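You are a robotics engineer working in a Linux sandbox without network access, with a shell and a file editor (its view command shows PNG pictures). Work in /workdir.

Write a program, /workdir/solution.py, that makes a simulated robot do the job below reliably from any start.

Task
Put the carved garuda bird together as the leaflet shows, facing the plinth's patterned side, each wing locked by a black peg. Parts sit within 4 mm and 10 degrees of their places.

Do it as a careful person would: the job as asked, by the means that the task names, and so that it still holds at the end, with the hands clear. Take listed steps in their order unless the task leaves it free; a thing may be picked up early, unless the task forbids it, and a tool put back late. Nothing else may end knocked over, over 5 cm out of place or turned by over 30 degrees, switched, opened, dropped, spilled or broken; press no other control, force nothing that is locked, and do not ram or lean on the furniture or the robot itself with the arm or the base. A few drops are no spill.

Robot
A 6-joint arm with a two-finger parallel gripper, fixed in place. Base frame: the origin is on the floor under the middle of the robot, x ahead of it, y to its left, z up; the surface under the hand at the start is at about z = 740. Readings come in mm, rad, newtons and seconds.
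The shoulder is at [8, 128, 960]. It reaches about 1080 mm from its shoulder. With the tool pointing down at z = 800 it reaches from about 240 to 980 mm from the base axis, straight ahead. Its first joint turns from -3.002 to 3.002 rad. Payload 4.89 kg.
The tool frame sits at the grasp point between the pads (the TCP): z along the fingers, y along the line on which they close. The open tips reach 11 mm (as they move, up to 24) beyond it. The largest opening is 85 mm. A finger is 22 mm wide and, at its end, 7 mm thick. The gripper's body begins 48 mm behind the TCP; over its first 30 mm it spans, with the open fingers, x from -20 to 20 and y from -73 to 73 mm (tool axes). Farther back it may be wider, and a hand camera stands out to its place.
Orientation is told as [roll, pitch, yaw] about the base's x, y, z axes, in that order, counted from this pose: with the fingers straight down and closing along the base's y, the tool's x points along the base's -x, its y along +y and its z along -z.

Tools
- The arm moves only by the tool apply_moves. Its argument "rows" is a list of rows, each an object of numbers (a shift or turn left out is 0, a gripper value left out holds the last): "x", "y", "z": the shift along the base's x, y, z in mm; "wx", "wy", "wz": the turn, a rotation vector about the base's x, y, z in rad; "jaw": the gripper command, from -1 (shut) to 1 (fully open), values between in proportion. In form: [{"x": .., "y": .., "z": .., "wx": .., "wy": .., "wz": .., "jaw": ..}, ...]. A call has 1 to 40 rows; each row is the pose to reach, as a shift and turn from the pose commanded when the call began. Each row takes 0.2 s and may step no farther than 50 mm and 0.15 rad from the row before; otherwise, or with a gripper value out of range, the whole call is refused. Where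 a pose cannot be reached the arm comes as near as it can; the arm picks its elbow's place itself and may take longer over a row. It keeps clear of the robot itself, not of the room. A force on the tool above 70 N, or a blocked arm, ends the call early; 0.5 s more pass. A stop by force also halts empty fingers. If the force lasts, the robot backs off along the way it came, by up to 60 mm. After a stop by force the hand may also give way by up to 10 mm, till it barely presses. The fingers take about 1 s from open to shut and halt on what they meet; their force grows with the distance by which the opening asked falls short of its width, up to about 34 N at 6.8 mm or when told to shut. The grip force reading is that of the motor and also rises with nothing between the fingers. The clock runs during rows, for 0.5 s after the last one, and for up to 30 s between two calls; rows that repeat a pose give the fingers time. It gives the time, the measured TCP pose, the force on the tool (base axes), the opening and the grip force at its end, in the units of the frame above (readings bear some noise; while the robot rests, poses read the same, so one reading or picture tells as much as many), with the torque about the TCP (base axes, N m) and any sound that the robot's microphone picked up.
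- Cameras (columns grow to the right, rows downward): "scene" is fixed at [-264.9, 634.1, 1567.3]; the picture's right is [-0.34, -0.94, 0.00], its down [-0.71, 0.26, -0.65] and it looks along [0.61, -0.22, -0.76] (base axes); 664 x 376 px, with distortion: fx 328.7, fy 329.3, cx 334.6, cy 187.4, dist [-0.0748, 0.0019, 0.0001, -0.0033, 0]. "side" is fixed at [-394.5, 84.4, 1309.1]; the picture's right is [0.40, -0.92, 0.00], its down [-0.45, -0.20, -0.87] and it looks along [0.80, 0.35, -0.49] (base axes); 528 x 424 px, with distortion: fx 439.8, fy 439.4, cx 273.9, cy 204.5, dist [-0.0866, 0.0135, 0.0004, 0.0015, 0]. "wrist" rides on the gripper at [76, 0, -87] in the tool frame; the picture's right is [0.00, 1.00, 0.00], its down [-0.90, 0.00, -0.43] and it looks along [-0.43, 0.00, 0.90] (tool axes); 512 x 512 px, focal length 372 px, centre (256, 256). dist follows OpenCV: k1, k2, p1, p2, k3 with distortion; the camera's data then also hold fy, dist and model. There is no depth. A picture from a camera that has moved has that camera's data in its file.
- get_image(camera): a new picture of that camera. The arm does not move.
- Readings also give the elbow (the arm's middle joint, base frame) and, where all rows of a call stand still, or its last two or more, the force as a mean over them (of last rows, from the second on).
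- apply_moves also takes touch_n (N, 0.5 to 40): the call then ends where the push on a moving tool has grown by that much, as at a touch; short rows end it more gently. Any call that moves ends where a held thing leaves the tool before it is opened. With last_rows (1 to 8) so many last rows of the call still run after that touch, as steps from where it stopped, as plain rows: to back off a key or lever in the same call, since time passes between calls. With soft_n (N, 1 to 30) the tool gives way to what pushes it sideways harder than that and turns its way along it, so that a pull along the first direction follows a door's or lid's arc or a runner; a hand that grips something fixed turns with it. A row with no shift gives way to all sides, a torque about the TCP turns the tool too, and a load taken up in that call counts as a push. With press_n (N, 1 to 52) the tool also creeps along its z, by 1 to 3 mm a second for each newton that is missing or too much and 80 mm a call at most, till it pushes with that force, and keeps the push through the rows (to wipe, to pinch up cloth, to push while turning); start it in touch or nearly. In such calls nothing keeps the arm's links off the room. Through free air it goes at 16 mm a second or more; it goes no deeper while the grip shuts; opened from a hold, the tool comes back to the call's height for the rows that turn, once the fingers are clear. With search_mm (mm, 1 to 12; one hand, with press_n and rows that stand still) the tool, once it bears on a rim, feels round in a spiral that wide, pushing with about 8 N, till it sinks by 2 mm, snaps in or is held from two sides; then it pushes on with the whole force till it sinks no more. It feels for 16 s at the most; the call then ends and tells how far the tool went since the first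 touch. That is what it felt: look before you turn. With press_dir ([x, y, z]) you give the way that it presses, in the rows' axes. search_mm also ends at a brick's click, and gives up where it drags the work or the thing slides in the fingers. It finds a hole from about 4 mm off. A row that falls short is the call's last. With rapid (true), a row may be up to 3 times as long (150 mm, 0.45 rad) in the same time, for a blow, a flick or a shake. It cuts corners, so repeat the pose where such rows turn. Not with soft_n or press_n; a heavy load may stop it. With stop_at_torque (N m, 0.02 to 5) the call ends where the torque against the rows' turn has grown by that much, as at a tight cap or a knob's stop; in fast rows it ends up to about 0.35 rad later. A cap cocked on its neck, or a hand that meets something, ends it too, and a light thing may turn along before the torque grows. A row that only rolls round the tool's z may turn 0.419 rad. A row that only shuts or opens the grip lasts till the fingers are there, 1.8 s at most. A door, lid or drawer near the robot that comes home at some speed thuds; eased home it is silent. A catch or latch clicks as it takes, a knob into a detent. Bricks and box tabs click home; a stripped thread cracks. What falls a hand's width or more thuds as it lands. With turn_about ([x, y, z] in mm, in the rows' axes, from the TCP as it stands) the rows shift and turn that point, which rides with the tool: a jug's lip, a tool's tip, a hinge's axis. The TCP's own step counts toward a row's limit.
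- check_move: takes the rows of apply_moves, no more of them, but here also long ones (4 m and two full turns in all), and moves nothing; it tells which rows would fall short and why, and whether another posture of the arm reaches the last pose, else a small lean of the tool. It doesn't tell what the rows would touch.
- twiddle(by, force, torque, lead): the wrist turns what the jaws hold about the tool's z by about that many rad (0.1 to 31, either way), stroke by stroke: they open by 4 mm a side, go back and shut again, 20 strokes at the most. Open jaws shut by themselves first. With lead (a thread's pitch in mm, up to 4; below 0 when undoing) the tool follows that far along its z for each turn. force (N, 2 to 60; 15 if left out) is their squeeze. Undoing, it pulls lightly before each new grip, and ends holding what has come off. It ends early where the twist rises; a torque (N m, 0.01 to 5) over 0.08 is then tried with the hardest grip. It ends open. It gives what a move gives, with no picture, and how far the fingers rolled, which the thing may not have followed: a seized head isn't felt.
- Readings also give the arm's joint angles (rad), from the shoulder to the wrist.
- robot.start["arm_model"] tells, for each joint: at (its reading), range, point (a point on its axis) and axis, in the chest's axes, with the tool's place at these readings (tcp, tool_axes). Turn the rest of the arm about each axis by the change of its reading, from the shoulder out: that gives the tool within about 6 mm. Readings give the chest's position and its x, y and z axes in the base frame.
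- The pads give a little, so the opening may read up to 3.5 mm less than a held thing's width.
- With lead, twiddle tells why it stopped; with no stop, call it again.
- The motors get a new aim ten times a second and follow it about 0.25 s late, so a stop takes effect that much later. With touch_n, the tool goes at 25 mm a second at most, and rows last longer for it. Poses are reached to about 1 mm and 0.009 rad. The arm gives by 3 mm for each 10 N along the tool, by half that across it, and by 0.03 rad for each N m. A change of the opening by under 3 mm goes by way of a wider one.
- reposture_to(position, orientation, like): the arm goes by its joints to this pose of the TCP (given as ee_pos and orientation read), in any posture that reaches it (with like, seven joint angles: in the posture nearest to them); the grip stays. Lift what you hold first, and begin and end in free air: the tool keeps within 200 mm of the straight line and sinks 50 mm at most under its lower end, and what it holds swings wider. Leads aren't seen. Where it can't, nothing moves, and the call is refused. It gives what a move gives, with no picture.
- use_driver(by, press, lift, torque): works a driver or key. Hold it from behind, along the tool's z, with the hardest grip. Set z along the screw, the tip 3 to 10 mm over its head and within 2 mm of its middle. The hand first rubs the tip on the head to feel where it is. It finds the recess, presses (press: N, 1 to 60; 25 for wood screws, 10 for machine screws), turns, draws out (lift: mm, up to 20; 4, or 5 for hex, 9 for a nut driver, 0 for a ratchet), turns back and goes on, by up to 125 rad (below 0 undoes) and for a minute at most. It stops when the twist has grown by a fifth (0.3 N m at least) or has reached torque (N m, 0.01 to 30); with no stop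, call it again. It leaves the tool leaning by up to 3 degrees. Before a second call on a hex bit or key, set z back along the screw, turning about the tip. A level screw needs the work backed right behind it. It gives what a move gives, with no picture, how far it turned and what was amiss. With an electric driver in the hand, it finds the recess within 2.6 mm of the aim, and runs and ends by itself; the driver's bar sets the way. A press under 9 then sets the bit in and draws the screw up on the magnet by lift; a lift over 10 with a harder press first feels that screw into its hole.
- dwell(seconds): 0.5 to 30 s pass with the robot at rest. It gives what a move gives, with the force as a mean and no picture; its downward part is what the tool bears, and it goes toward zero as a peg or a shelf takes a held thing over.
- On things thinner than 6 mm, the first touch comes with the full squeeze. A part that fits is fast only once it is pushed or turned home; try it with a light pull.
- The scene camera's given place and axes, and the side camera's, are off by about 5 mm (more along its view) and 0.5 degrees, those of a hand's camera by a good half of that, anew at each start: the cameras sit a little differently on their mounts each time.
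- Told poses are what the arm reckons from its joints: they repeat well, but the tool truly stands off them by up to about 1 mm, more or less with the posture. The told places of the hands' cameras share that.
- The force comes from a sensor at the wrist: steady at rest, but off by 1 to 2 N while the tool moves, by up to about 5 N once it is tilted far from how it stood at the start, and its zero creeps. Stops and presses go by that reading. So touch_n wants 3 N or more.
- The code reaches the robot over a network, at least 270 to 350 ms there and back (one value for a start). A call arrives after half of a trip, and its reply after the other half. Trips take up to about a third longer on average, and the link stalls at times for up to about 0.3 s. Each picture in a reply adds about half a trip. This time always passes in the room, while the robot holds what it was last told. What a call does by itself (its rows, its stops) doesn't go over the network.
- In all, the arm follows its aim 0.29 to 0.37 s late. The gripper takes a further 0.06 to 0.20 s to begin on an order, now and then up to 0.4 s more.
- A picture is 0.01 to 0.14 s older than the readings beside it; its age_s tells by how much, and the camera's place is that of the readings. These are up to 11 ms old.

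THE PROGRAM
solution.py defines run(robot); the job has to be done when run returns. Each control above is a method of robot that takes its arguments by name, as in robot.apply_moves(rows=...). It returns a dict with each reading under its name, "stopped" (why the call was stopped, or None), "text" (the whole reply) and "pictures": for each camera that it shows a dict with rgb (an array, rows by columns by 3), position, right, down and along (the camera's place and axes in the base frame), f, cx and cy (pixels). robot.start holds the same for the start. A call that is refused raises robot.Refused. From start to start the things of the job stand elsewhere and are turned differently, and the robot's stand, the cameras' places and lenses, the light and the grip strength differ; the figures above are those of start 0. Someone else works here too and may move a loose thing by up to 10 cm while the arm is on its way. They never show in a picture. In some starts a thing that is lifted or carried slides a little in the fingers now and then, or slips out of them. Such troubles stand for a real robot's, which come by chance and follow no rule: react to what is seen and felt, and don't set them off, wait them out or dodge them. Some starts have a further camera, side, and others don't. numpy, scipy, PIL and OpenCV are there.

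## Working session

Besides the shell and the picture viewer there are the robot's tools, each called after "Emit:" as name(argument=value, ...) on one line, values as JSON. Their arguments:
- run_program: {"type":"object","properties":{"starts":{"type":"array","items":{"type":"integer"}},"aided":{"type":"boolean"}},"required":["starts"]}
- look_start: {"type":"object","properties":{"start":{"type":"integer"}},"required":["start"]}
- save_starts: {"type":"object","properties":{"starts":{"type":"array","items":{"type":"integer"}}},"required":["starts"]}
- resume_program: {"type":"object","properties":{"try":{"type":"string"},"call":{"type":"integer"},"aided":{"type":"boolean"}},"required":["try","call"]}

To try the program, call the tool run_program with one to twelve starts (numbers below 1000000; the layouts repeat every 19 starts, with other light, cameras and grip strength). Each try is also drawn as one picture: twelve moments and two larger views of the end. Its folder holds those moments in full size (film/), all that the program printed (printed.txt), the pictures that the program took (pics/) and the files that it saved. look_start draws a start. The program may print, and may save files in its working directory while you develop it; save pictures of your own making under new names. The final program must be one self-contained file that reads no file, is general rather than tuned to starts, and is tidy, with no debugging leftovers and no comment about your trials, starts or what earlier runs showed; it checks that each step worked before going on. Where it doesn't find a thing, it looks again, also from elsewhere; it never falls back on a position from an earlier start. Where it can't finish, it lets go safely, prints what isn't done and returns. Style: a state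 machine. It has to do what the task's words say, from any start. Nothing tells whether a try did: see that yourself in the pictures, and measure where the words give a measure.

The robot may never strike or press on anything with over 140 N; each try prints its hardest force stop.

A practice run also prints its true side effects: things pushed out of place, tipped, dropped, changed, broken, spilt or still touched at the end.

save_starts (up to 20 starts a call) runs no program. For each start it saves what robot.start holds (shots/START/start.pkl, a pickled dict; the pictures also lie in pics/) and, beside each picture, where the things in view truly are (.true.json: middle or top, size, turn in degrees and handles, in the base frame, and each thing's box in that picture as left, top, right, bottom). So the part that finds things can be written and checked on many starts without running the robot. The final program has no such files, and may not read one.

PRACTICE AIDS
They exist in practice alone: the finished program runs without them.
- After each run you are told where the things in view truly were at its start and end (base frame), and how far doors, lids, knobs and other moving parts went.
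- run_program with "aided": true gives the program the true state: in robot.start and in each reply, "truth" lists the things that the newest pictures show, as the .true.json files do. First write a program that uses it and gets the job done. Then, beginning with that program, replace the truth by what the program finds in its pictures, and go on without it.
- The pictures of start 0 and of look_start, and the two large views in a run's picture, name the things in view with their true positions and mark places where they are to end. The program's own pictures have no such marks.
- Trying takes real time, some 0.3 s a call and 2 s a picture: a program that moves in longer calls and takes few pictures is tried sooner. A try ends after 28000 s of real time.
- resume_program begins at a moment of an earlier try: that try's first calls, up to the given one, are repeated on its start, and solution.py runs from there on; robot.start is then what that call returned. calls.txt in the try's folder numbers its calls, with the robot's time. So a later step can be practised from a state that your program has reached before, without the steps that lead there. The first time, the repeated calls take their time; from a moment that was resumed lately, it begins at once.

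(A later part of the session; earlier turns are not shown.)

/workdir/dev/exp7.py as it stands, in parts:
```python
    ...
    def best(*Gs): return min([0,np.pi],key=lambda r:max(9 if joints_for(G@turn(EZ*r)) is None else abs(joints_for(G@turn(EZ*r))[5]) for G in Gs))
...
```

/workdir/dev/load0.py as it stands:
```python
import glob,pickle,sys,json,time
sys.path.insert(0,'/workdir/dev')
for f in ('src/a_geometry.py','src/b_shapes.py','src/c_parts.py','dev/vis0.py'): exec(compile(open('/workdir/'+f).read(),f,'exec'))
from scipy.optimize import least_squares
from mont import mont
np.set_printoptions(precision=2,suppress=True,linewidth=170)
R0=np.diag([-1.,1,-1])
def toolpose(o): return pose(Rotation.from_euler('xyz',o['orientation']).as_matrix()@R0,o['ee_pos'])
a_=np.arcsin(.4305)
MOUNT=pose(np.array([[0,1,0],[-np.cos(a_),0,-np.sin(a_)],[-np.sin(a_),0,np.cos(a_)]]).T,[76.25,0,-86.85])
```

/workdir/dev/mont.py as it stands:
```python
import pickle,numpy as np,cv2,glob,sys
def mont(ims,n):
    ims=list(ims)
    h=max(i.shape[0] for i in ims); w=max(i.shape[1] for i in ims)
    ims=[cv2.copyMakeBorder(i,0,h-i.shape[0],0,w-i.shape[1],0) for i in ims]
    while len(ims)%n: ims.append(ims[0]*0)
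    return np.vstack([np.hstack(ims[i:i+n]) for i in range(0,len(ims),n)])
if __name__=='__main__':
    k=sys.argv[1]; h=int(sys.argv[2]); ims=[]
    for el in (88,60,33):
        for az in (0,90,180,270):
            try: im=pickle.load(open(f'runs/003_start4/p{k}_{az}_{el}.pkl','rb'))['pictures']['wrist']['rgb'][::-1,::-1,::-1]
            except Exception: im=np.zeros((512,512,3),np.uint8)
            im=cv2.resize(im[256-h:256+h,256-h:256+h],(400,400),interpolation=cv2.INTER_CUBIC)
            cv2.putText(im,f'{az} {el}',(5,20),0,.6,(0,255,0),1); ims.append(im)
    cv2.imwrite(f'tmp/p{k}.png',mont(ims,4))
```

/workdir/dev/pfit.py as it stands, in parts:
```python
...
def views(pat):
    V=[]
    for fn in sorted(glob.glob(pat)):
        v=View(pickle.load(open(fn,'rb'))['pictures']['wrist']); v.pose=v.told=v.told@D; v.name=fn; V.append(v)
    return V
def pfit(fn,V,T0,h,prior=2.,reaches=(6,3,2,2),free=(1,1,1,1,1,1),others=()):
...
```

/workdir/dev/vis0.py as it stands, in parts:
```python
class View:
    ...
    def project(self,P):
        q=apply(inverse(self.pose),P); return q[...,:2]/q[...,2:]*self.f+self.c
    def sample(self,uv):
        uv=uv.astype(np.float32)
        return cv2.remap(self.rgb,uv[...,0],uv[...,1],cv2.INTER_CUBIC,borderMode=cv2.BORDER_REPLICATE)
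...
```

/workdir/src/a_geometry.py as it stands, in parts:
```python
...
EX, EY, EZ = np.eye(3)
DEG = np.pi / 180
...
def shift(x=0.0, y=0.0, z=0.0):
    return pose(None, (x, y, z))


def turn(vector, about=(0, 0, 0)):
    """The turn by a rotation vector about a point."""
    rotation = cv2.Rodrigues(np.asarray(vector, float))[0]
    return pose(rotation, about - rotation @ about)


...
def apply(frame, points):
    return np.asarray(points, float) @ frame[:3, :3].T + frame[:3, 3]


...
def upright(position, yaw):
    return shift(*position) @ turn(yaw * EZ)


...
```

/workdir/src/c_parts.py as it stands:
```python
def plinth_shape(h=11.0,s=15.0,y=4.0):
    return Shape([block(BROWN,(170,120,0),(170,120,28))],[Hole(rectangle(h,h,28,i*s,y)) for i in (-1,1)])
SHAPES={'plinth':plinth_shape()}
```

View /workdir/tmp/sc1.png

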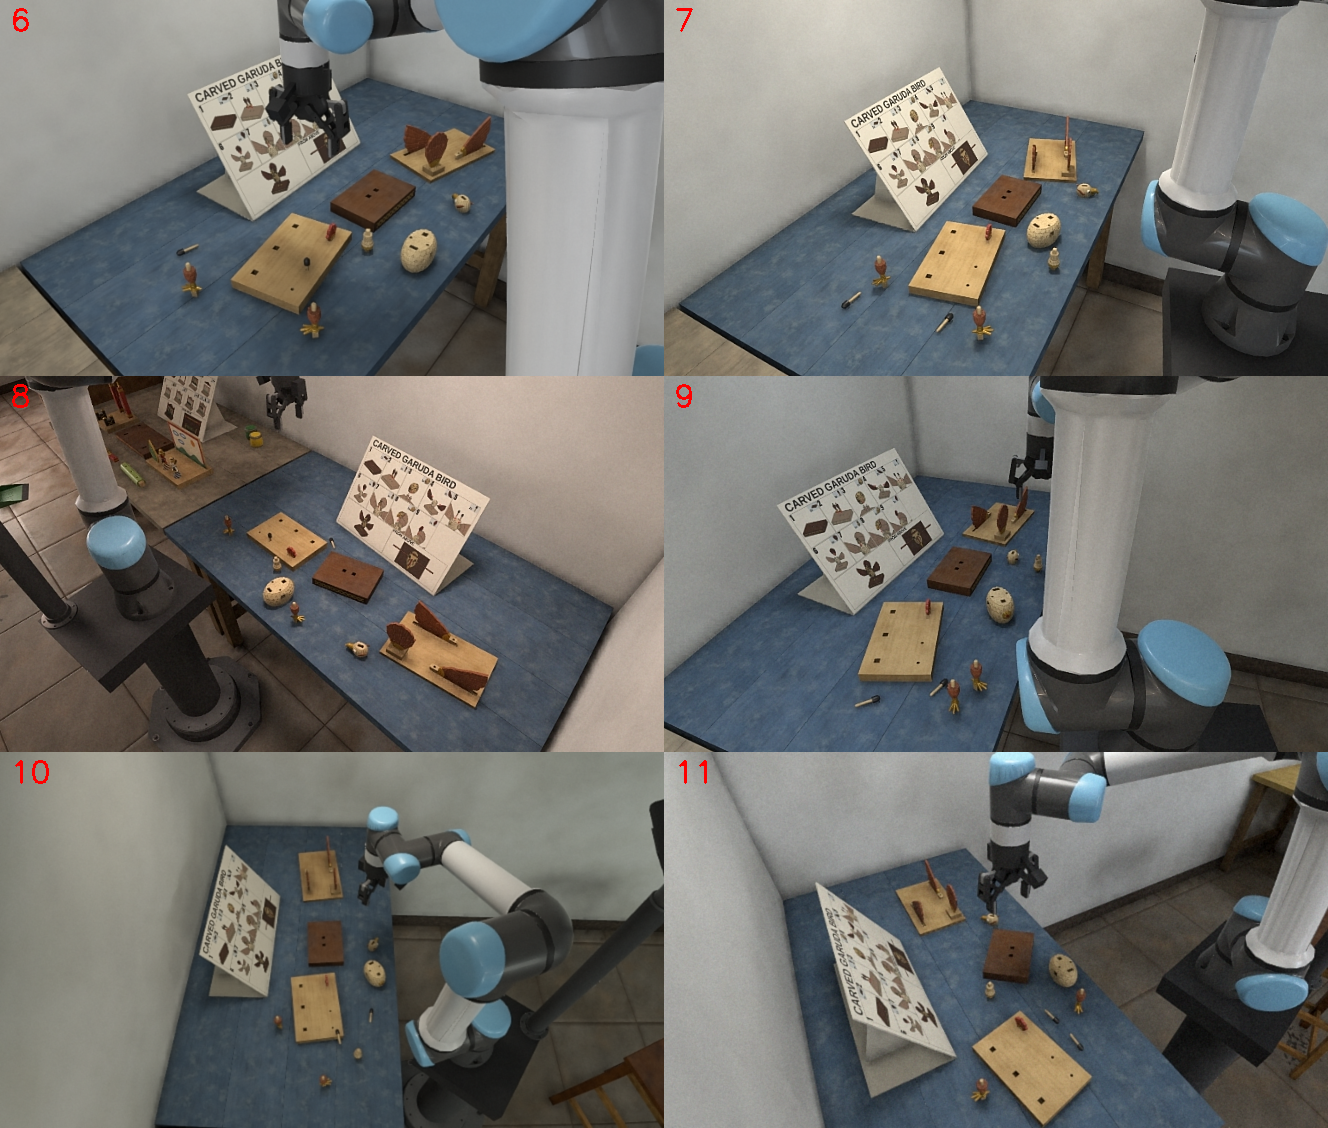

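```bash
cd /workdir && ls runs/007_start4/film runs/004_start4/*.pkl runs/005_start4/*.pkl | tr '\n' ' ' | sed 's#runs/00._start4/##g'; python3 -c "
exec(open('dev/load0.py').read())
ims=[pickle.load(open(f'runs/007_start4/{n}.pkl','rb'))['pictures']['wrist']['rgb'][::-1,::-1,::-1] for n in ('l0a','l0b','l0c','l1c','l1d','legs')]
cv2.imwrite('tmp/r.png',mont(ims,3))
for s in range(19):
    d=pickle.load(open(f'shots/{s}/start.pkl','rb')); print(s,d['ee_pos'],d['chest position'],d['joint angles'][:2],{k:(np.round(p['position']).tolist(),p['rgb'].shape[:2],round(p['f'])) for k,p in d['pictures'].items() if k!='wrist'},d['pictures']['wrist']['f'])
print(d['pictures']['scene'].keys(), d['pictures']['wrist'].keys())
"
```

```text
j-0.3.pkl j-0.5.pkl j-0.7.pkl j-0.85.pkl j-1.pkl j0.3.pkl j0.6.pkl j0.pkl j1.pkl s0.pkl s1.pkl s10.pkl s11.pkl s12.pkl s13.pkl s14.pkl s15.pkl s16.pkl s17.pkl s18.pkl s19.pkl s2.pkl s20.pkl s21.pkl s22.pkl s23.pkl s24.pkl s25.pkl s26.pkl s27.pkl s3.pkl s4.pkl s5.pkl s6.pkl s7.pkl s8.pkl s9.pkl body_g.pkl body_l.pkl body_pre.pkl bodyside_-80_55.pkl bodyside_0_55.pkl bodyside_0_88.pkl bodyside_170_55.pkl bodyside_90_55.pkl crest_g.pkl crest_l.pkl crest_pre.pkl crestflat_-80_55.pkl crestflat_0_55.pkl crestflat_0_88.pkl crestflat_170_55.pkl crestflat_90_55.pkl head_g.pkl head_l.pkl head_pre.pkl headside_-80_55.pkl headside_0_55.pkl headside_0_88.pkl headside_170_55.pkl headside_90_55.pkl lh_-80_55.pkl lh_0_55.pkl lh_0_88.pkl lh_170_55.pkl lh_90_55.pkl tail_g.pkl tail_l.pkl tail_pre.pkl tailflat_-80_55.pkl tailflat_0_55.pkl tailflat_0_88.pkl tailflat_170_55.pkl tailflat_90_55.pkl wh_-80_55.pkl wh_0_55.pkl wh_0_88.pkl wh_170_55.pkl wh_90_55.pkl wing_g.pkl wing_l.pkl wing_pre.pkl wingflat_-80_55.pkl wingflat_0_55.pkl wingflat_0_88.pkl wingflat_170_55.pkl wingflat_90_55.pkl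 x.pkl  film: 00_0s.png 01_11s.png 02_28s.png 03_34s.png 04_47s.png 05_61s.png 06_74s.png 07_105s.png 08_119s.png 09_127s.png 10_155s.png 11_170s.png 0 [507.1, 326.2, 1019.3] [0.2, -0.0, 959.9] [0.386, 0.15] {'scene': ([-265.0, 634.0, 1567.0], (376, 664), 329), 'side': ([-394.0, 84.0, 1309.0], (424, 528), 440)} 372.2
1 [527.9, 263.4, 1039.7] [-0.1, 0.1, 960.1] [0.26, 0.096] {'scene': ([-278.0, 151.0, 1370.0], (376, 664), 402), 'side': ([-216.0, 757.0, 1371.0], (424, 528), 403)} 372.2
2 [440.0, 237.4, 1012.7] [0.1, 0.0, 960.1] [0.255, -0.101] {'scene': ([-296.0, 290.0, 1571.0], (376, 664), 368), 'side': ([-916.0, 196.0, 1994.0], (424, 528), 537)} 372.2
3 [338.5, 290.8, 1084.0] [-0.0, -0.0, 960.1] [0.468, -0.26] {'scene': ([764.0, -86.0, 1648.0], (376, 664), 437), 'side': ([-240.0, 325.0, 1389.0], (424, 528), 426)} 372.2
4 [24.2, 557.8, 994.5] [-0.1, 0.0, 960.0] [1.393, 0.182] {'scene': ([573.0, -221.0, 1527.0], (376, 664), 474), 'side': ([-710.0, -11.0, 1606.0], (424, 528), 537)} 372.2
5 [560.2, 11.9, 1023.3] [-0.1, -0.1, 960.2] [-0.248, 0.021] {'scene': ([-331.0, 264.0, 1459.0], (376, 664), 390), 'side': ([-472.0, 986.0, 1661.0], (424, 528), 531)} 372.2
6 [313.5, 555.7, 988.7] [-0.0, -0.1, 960.0] [0.922, 0.305] {'scene': ([-279.0, 167.0, 1392.0], (376, 664), 465), 'side': ([-984.0, 498.0, 1764.0], (424, 528), 537)} 372.2
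7 [537.6, 42.9, 1061.3] [0.0, -0.0, 959.9] [-0.194, -0.056] {'scene': ([-520.0, 267.0, 1376.0], (376, 664), 432), 'side': ([-398.0, 885.0, 1384.0], (424, 528), 392)} 372.2
8 [125.3, 546.2, 1081.2] [0.1, 0.0, 959.9] [1.206, 0.108] {'scene': ([816.0, -228.0, 1564.0], (376, 664), 381), 'side': ([917.0, 656.0, 1564.0], (424, 528), 392)} 372.2
9 [538.9, 207.2, 988.2] [0.2, 0.1, 959.9] [0.148, 0.101] {'scene': ([-290.0, 180.0, 1371.0], (376, 664), 387), 'side': ([1022.0, 654.0, 1632.0], (424, 528), 459)} 372.2
10 [513.4, -151.7, 1005.2] [0.3, 0.0, 959.9] [-0.607, -0.019] {'scene': ([127.0, 556.0, 1968.0], (376, 664), 411), 'side': ([571.0, -611.0, 1682.0], (424, 528), 450)} 372.2
11 [442.0, 406.3, 999.3] [0.0, -0.1, 960.1] [0.574, 0.176] {'scene': ([-22.0, 805.0, 1466.0], (376, 664), 356), 'side': ([-415.0, 240.0, 1681.0], (424, 528), 537)} 372.2
12 [245.0, 498.0, 986.6] [-0.0, -0.1, 960.1] [0.96, 0.126] {'scene': ([892.0, -70.0, 1693.0], (376, 664), 349), 'side': ([1033.0, 560.0, 1693.0], (424, 528), 424)} 372.2
13 [51.1, 546.8, 1058.3] [-0.1, 0.1, 960.2] [1.34, 0.11] {'scene': ([753.0, -165.0, 1498.0], (376, 664), 474), 'side': ([-314.0, 931.0, 1498.0], (424, 528), 366)} 372.2
14 [486.5, -88.3, 1069.9] [-0.0, 0.1, 959.9] [-0.517, -0.169] {'scene': ([-99.0, 472.0, 1487.0], (376, 664), 356), 'side': ([1044.0, -167.0, 1591.0], (424, 528), 408)} 372.2
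15 [553.4, 85.5, 997.1] [0.0, 0.1, 959.9] [-0.099, 0.044] {'scene': ([-237.0, 342.0, 1518.0], (376, 664), 336), 'side': ([869.0, -114.0, 1657.0], (424, 528), 419)} 372.2
16 [537.0, 158.9, 999.4] [0.0, -0.1, 960.1] [0.052, 0.045] {'scene': ([-300.0, 410.0, 1451.0], (376, 664), 355), 'side': ([-989.0, 380.0, 1766.0], (424, 528), 537)} 372.2
17 [54.5, 530.7, 1032.1] [-0.0, 0.2, 959.9] [1.326, 0.087] {'scene': ([806.0, -35.0, 1623.0], (376, 664), 370), 'side': ([-693.0, 304.0, 1615.0], (424, 528), 537)} 372.2
18 [266.9, 487.3, 985.6] [-0.0, -0.0, 960.0] [0.913, 0.122] {'scene': ([846.0, -20.0, 1675.0], (376, 664), 389), 'side': ([74.0, 847.0, 1675.0], (424, 528), 380)} 372.2
dict_keys(['position', 'right', 'down', 'along', 'f', 'cx', 'cy', 'fy', 'dist', 'model', 'age_s', 'rgb']) dict_keys(['position', 'right', 'down', 'along', 'f', 'cx', 'cy', 'age_s', 'rgb'])
```

View /workdir/tmp/r.png

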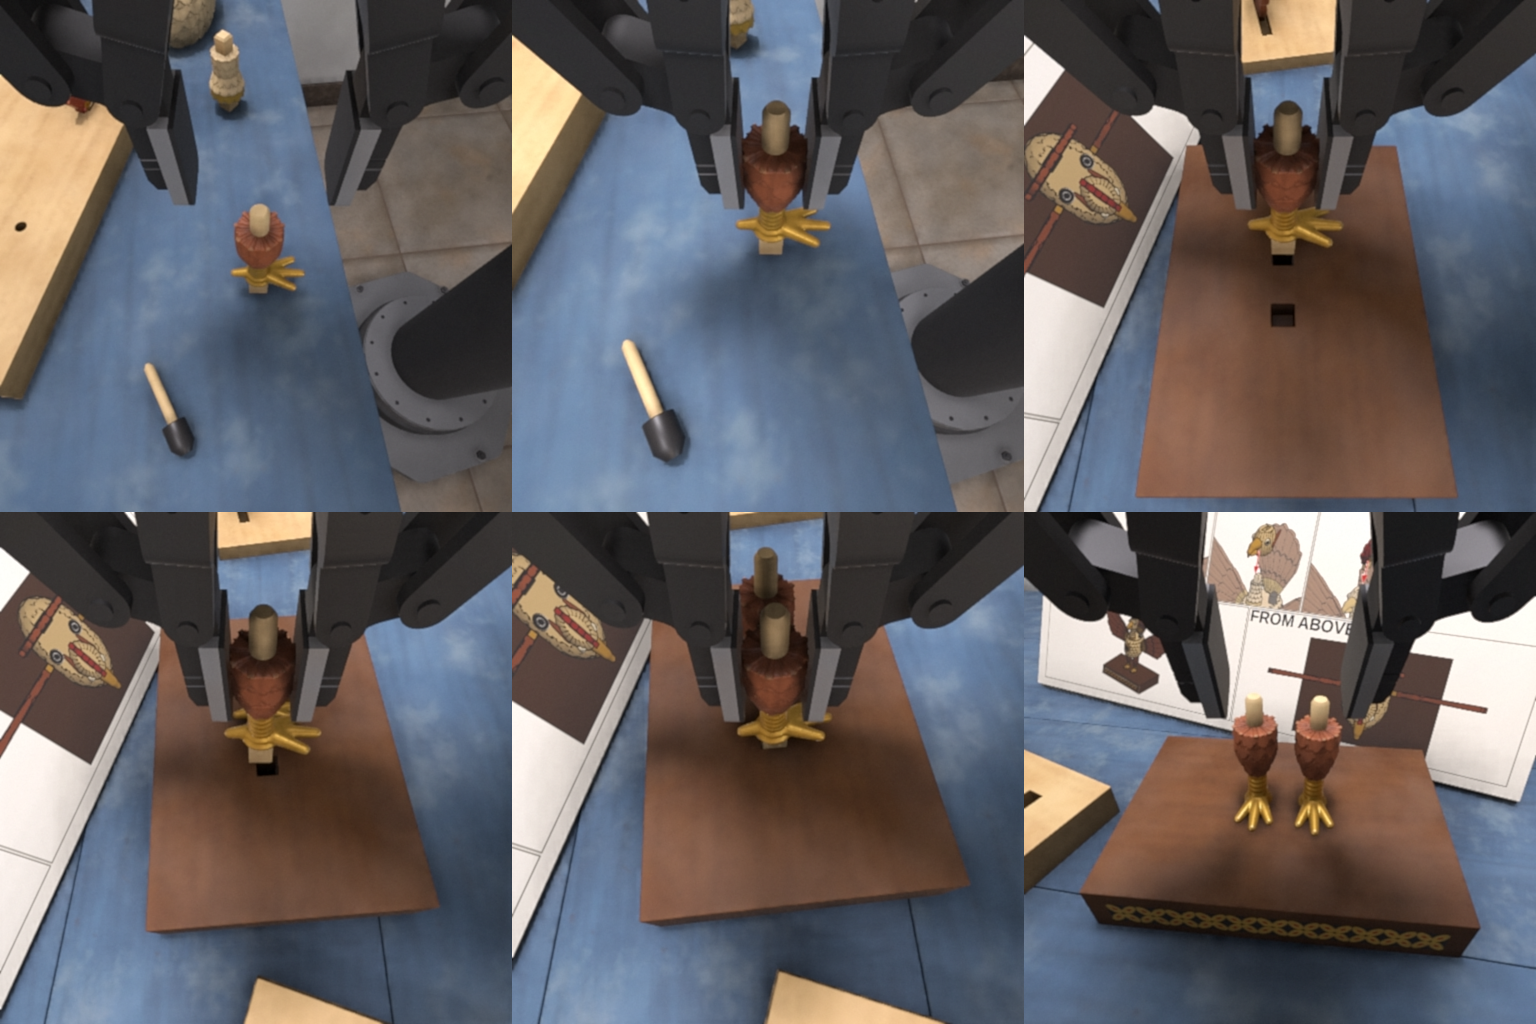

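```bash
cd /workdir && cat dev/pfit.py dev/t2.py; python3 -c "
exec(open('dev/load0.py').read())
ims=[]
for k in ('bodyside','headside'):
  for n in ('0_88','0_55','90_55','170_55','-80_55'):
    d=pickle.load(open(f'runs/005_start4/{k}_{n}.pkl','rb')); h=110 if k[0]=='b' else 80
    ims.append(cv2.resize(d['pictures']['wrist']['rgb'][::-1,::-1,::-1][256-h:256+h,256-h:256+h],(320,320),interpolation=cv2.INTER_CUBIC))
  print([t for t in d['truth'] if k[:4] in t['name']])
cv2.imwrite('tmp/r.png',mont(ims,5))
"
```

```text
exec(open('/workdir/dev/load0.py').read()); exec(open('dev/pshapes.py').read())
import inspect
D=pickle.load(open('tmp/delta4.pkl','rb'))
def views(pat):
    V=[]
    for fn in sorted(glob.glob(pat)):
        v=View(pickle.load(open(fn,'rb'))['pictures']['wrist']); v.pose=v.told=v.told@D; v.name=fn; V.append(v)
    return V
def pfit(fn,V,T0,h,prior=2.,reaches=(6,3,2,2),free=(1,1,1,1,1,1),others=()):
    sig=inspect.signature(fn).parameters; names=list(sig); p0=np.array([sig[n].default for n in names])
    x=np.zeros(6+len(p0)+2*len(V)); th=Thing('x',T0,fn()); c0=V[0].c.copy(); cache={}
    for reach in reaches:
        M=[]
        for v in V:
            P,q,n,ci=measure(th,v,reach,others,spacing=2.); uv=v.project(P)
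            parts=th.shape.solids+th.shape.holes
            sup=np.array([np.abs((v.project(apply(th.pose,s.vertices))@n.T).max(0)-(uv*n).sum(1))+ (np.abs(s.distance(apply(inverse(th.pose),P))) if hasattr(s,'planes') else 0)+9*(ci!=getattr(s,'colour',HOLE)) for s in parts])
            M.append((q,n,sup.argmin(0)))
        def f(x):
            key=tuple(x[6:6+len(p0)])
            if key not in cache: cache[key]=fn(*(p0+x[6:6+len(p0)]))
            th.shape=cache[key]; th.pose=T0@vec2pose(x[:6]*[1,1,1,.02,.02,.02]*free); r=[]
            for k,(v,(q,n,si)) in enumerate(zip(V,M)):
                v.c=c0+x[6+len(p0)+2*k:][:2]
                sup=np.array([(v.project(apply(th.pose,s.vertices))@n.T).max(0) for s in th.shape.solids+th.shape.holes])
                r.append(sup[si,np.arange(len(si))]-(q*n).sum(1))
            r=np.concatenate(r); s=reach/5
            return np.r_[np.sign(r)*s*np.sqrt(np.log1p((r/s)**2)),x[:6]*.1,x[6:6+len(p0)]/prior,x[6+len(p0):]*1.5]
        r=least_squares(f,x,max_nfev=8,diff_step=None,jac=lambda x:np.array([(f(x+e*.02)-f0)/.02 for f0 in [f(x)] for e in np.eye(len(x))]).T); x=r.x; f(x)
    print(fn.__name__,th.pose[:3,3],yaw_of(th.pose)/DEG,tilt_of(th.pose)/DEG,np.median(abs(r.fun)))
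    print('  ',','.join(f'{n}={v:.2f}' for n,v in zip(names,p0+x[6:6+len(p0)])))
    return [cv2.resize(overlay(v,[th],h,4,v.project(th.centre)),(400,400),interpolation=cv2.INTER_AREA) for v in V],th
if __name__=='__main__':
    R='runs/003_start4/'; out=[]
    pfit(plinth,views(R+'p0_*'),upright((370,517,740),-9*DEG),256)
    out+=pfit(body,views(R+'p1_*'),upright((287,373,740),66*DEG)@shift(0,1,0),120)[0][:4]
    out+=pfit(leg,views(R+'p2_*'),upright((-17,601,740),170*DEG)@shift(0,5,0),100)[0][:4]
    out+=pfit(neck,[v for v in views(R+'p9_*') if '_0_88' not in v.name and '_90_88' not in v.name],upright((178,359,740),-53*DEG),70)[0][:4]
    out+=pfit(head,views(R+'p10_*'),upright((396,324,740),63*DEG)@shift(0,10,0),80)[0][:4]
    pfit(peg,views(R+'p7_*'),upright((-18,439,746),-76*DEG)@turn(EX*np.pi/2)@shift(0,0,-23.5),80)
    cv2.imwrite('tmp/fit.png',mont(out,4))
exec(open('/workdir/dev/pfit.py').read().split("if __name__")[0])
R='runs/005_start4/'
def rect(fn,T,xs,zs,s=5,g=10):
    v=views(R+fn+'.pkl')[0]
    X,Z=np.meshgrid(np.arange(xs[0],xs[1],1/s),np.arange(zs[1],zs[0],-1/s))
    im=np.clip(v.sample(v.project(apply(T,np.stack([X,0*X,Z],-1)))),0,255).astype(np.uint8)[:,:,::-1].copy()
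    raw=im.copy()
    for x in range(-200,200,g):
        for z in range(-200,200,g):
            cv2.drawMarker(im,(int((x-xs[0])*s),int((zs[1]-z)*s)),(0,255,0) if x and z else (255,0,255),0,3)
    return im,raw
def outline(raw,xs,zs,s,eps):
    f=raw.astype(float); m=(f[...,2]-f[...,0]>12).astype(np.uint8)
    c=max(cv2.findContours(m,0,1)[0],key=cv2.contourArea); c=cv2.approxPolyDP(c,eps*s,True)[:,0]/s
    print([(round(float(x+xs[0]),1),round(float(zs[1]-y),1)) for x,y in c])
out=[]
for n,T,xs,zs in (('wingflat_0_88',upright((732,277,748),5*DEG)@turn(EX*np.pi/2)@shift(-53.5,0,-21),(-20,130),(-30,90)),('tailflat_0_88',upright((541,311,747),1*DEG)@turn(EX*np.pi/2)@shift(0,0,-55),(-50,50),(-5,115)),('crestflat_0_88',upright((104,676,747),4*DEG)@turn(EX*np.pi/2)@shift(0,0,-22.5),(-30,30),(-10,110))):
    im,raw=rect(n,T,xs,zs,4); out.append(im); outline(rect(n,T,xs,zs,8)[1],xs,zs,8,.6)
o2=[rect('lh_0_88',upright((136.5,525.5,762),-27*DEG)@turn(-EX*np.pi/2),(-124,124),(-85,85),2.5)[0],rect('wh_0_88',upright((677.5,452.5,754),1*DEG)@turn(-EX*np.pi/2),(-130,118),(-85,85),2.5)[0]]
raw=rect('lh_0_88',upright((136.5,525.5,762),-27*DEG)@turn(-EX*np.pi/2),(-100,100),(-60,60),4)[1]
n,l,st,c=cv2.connectedComponentsWithStats((raw[...,2]<110).astype(np.uint8)); print(np.c_[c[:,0]/4-100,60-c[:,1]/4,st[:,2:4]/4])
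o3=[rect('wh_90_55',upright((677.5,452.5,740),1*DEG)@shift(0,-48.5,0),(-130,130),(-10,130),2.38)[0],rect('wh_-80_55',upright((677.5,452.5,740),1*DEG)@shift(0,52.5,0),(-130,130),(-10,130),2.38)[0]]
cv2.imwrite('tmp/r.png',mont([np.hstack(out),np.hstack(o2),np.hstack(o3)],1))
for sg in (1,-1):
  for yw in (43,223):
    pfit(body,views(R+'bodyside*'),upright((309.5,419.5,768),yw*DEG)@turn(EY*sg*np.pi/2)@shift(0,1,-28),120) if (yw,sg) in ((43,1),(43,-1)) else 0
pfit(wholder,views(R+'wh_*'),upright((677.5,452.5,740),1*DEG),120,free=(1,1,0,1,1,1))
[{'name': 'carved bird body', 'centre': [310.0, 419.0, 768.0], 'size': [56.0, 92.0, 56.0], 'yaw': 43.0, 'tilt': 90, 'foot_top_z': [740.0, 796.0]}]
[{'name': 'beaked bird head', 'centre': [392.0, 405.0, 753.0], 'size': [34.0, 60.0, 32.0], 'yaw': -176.0, 'tilt': 77, 'foot_top_z': [724.0, 782.0]}]
```

View /workdir/tmp/r.png

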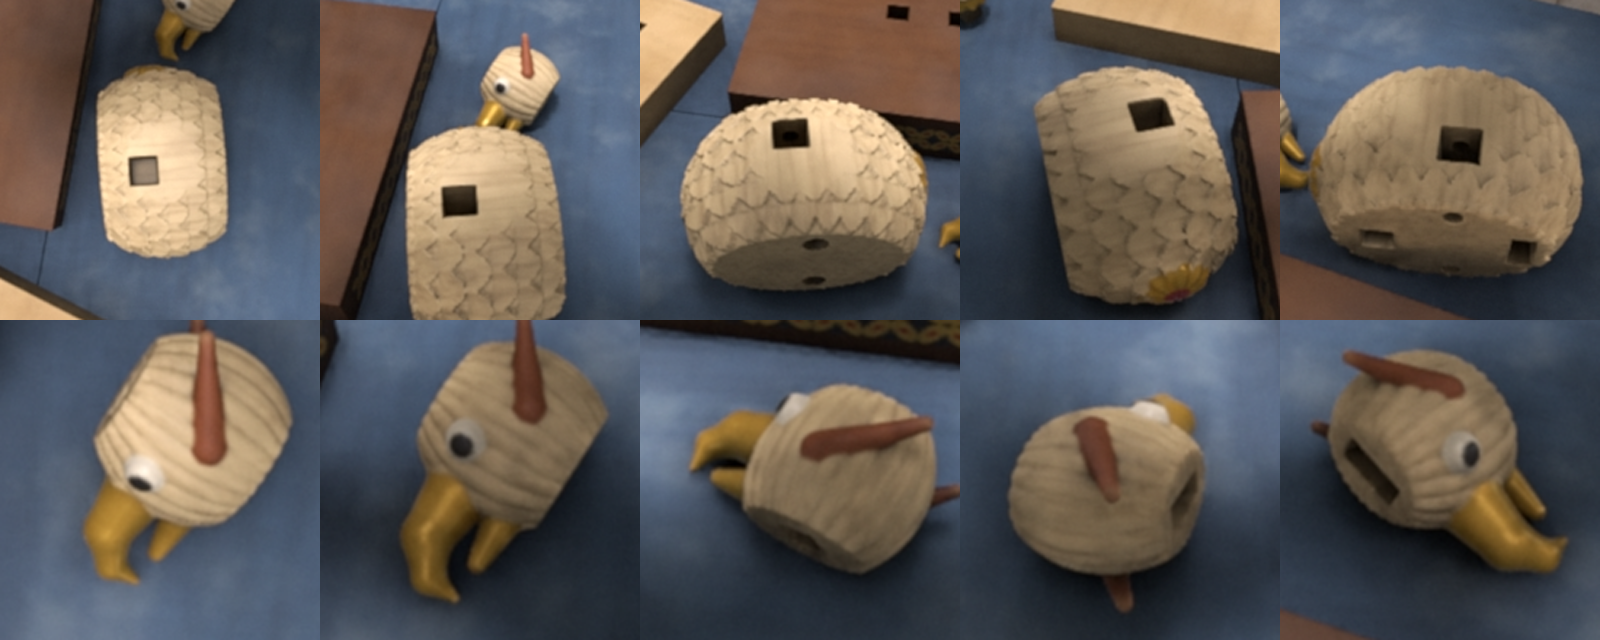

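```bash
cd /workdir && python3 -c "
exec(open('dev/load0.py').read())
ims=[]
for n,h in (('wingflat_0_88',170),('wingflat_90_55',170),('tailflat_0_88',130),('crestflat_0_88',70),('wh_90_55',256),('wing_l',256),('tail_l',256),('crest_l',256)):
    d=pickle.load(open(f'runs/005_start4/{n}.pkl','rb'))
    ims.append(cv2.resize(d['pictures']['wrist']['rgb'][::-1,::-1,::-1][256-h:256+h,256-h:256+h],(400,400),interpolation=cv2.INTER_CUBIC))
cv2.imwrite('tmp/r.png',mont(ims,4))
"
```

```text
(no output)
```

View /workdir/tmp/r.png

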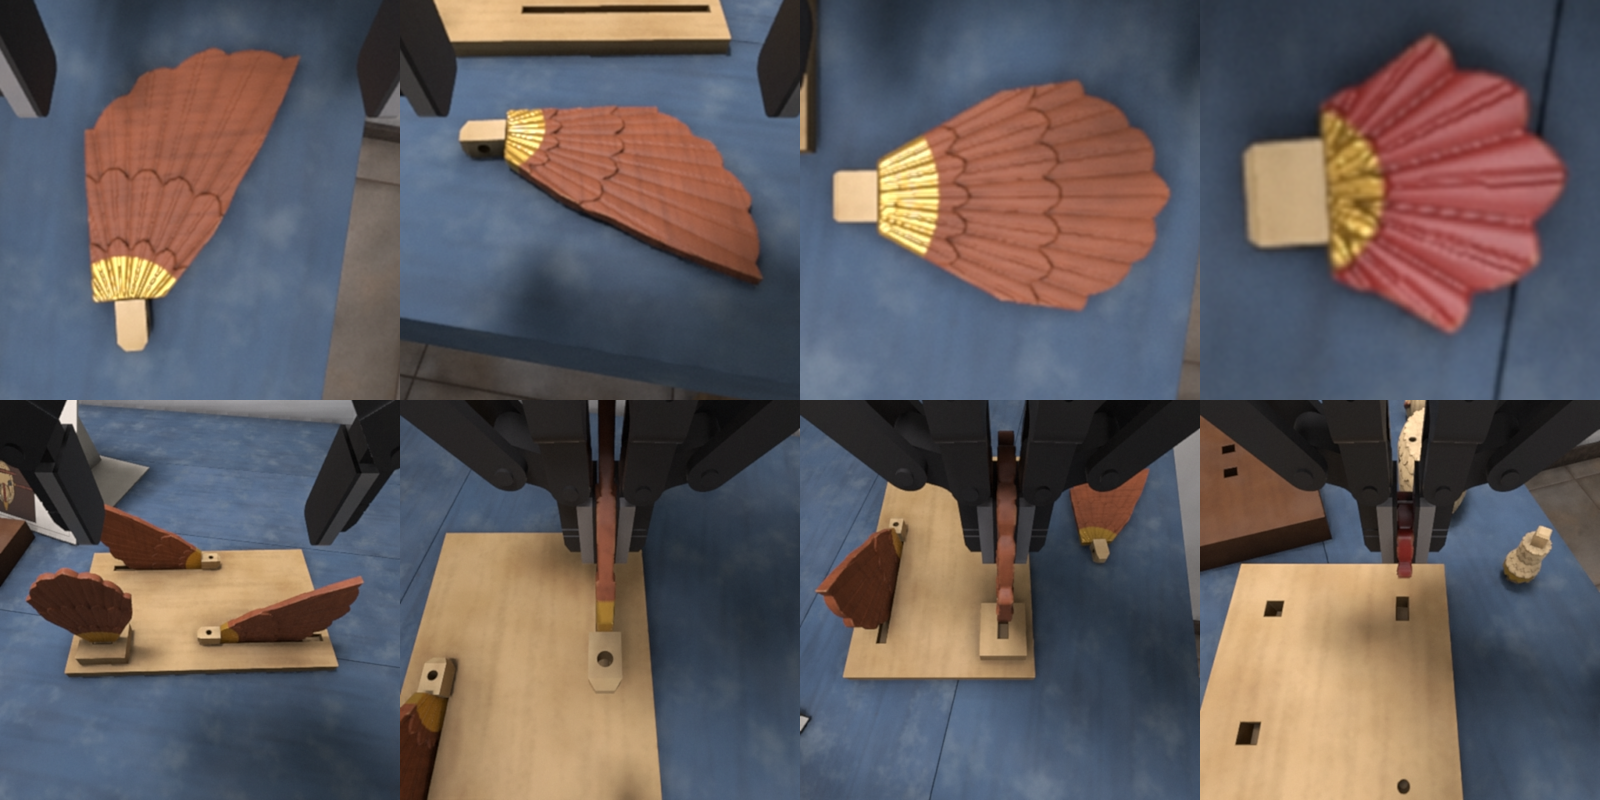

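```bash
cd /workdir && mkdir -p old && cp -r src old/src0 && sed -i "s#'src/a_geometry.py','src/b_shapes.py','src/c_parts.py'#'old/src0/a_geometry.py','old/src0/b_shapes.py','old/src0/c_parts.py'#" dev/load0.py && cat > dev/t3.py <<'EOF'
exec(open('/workdir/dev/pfit.py').read().split("if __name__")[0])
R='runs/005_start4/'
V=views(R+'bodyside*'); best=None
for sg in (1,-1):
  for yw in range(0,360,3):
    T=upright((309.7,419.3,768),yw*DEG)@turn(EY*sg*np.pi/2)@shift(0,1,-28)
    P=apply(T,[(-28*sg,4,36)]); s=sum(v.sample(v.project(P)[None]).sum() for v in V[1:])
    if best is None or s<best[0]: best=(s,sg,yw,T)
  print(best[:3]); 
  ims,th=pfit(body,V,best[3],120,reaches=(8,5,3,2,2)); best=None
  cv2.imwrite(f'tmp/fit{sg}.png',mont(ims,5))
cv2.imwrite('tmp/fit.png',cv2.resize(np.vstack([cv2.imread(f'tmp/fit{s}.png') for s in (1,-1)]),None,fx=.8,fy=.8,interpolation=cv2.INTER_AREA))
EOF
python3 dev/t3.py
```

```text
(np.float32(516.1613), 1, 60)
body [295.38 395.41 769.05] 60.53274877738815 91.31663618013256 0.47592417361219463
   a0=24.05,b0=35.14,a1=31.09,b1=43.03,a2=30.38,b2=44.90,a3=29.54,b3=42.20,a4=25.27,b4=37.97,mz=33.73,my=4.63,mw=12.69,lx=15.98,ly=-2.61,lr=3.30
(np.float32(512.2388), -1, 303)
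body [322.85 395.52 769.07] -63.354524006319956 90.7555326399817 0.4769238670958287
   a0=25.41,b0=32.82,a1=27.80,b1=45.06,a2=30.81,b2=45.39,a3=28.61,b3=41.37,a4=24.60,b4=37.71,mz=36.14,my=1.19,mw=11.26,lx=14.94,ly=-3.47,lr=2.65
```

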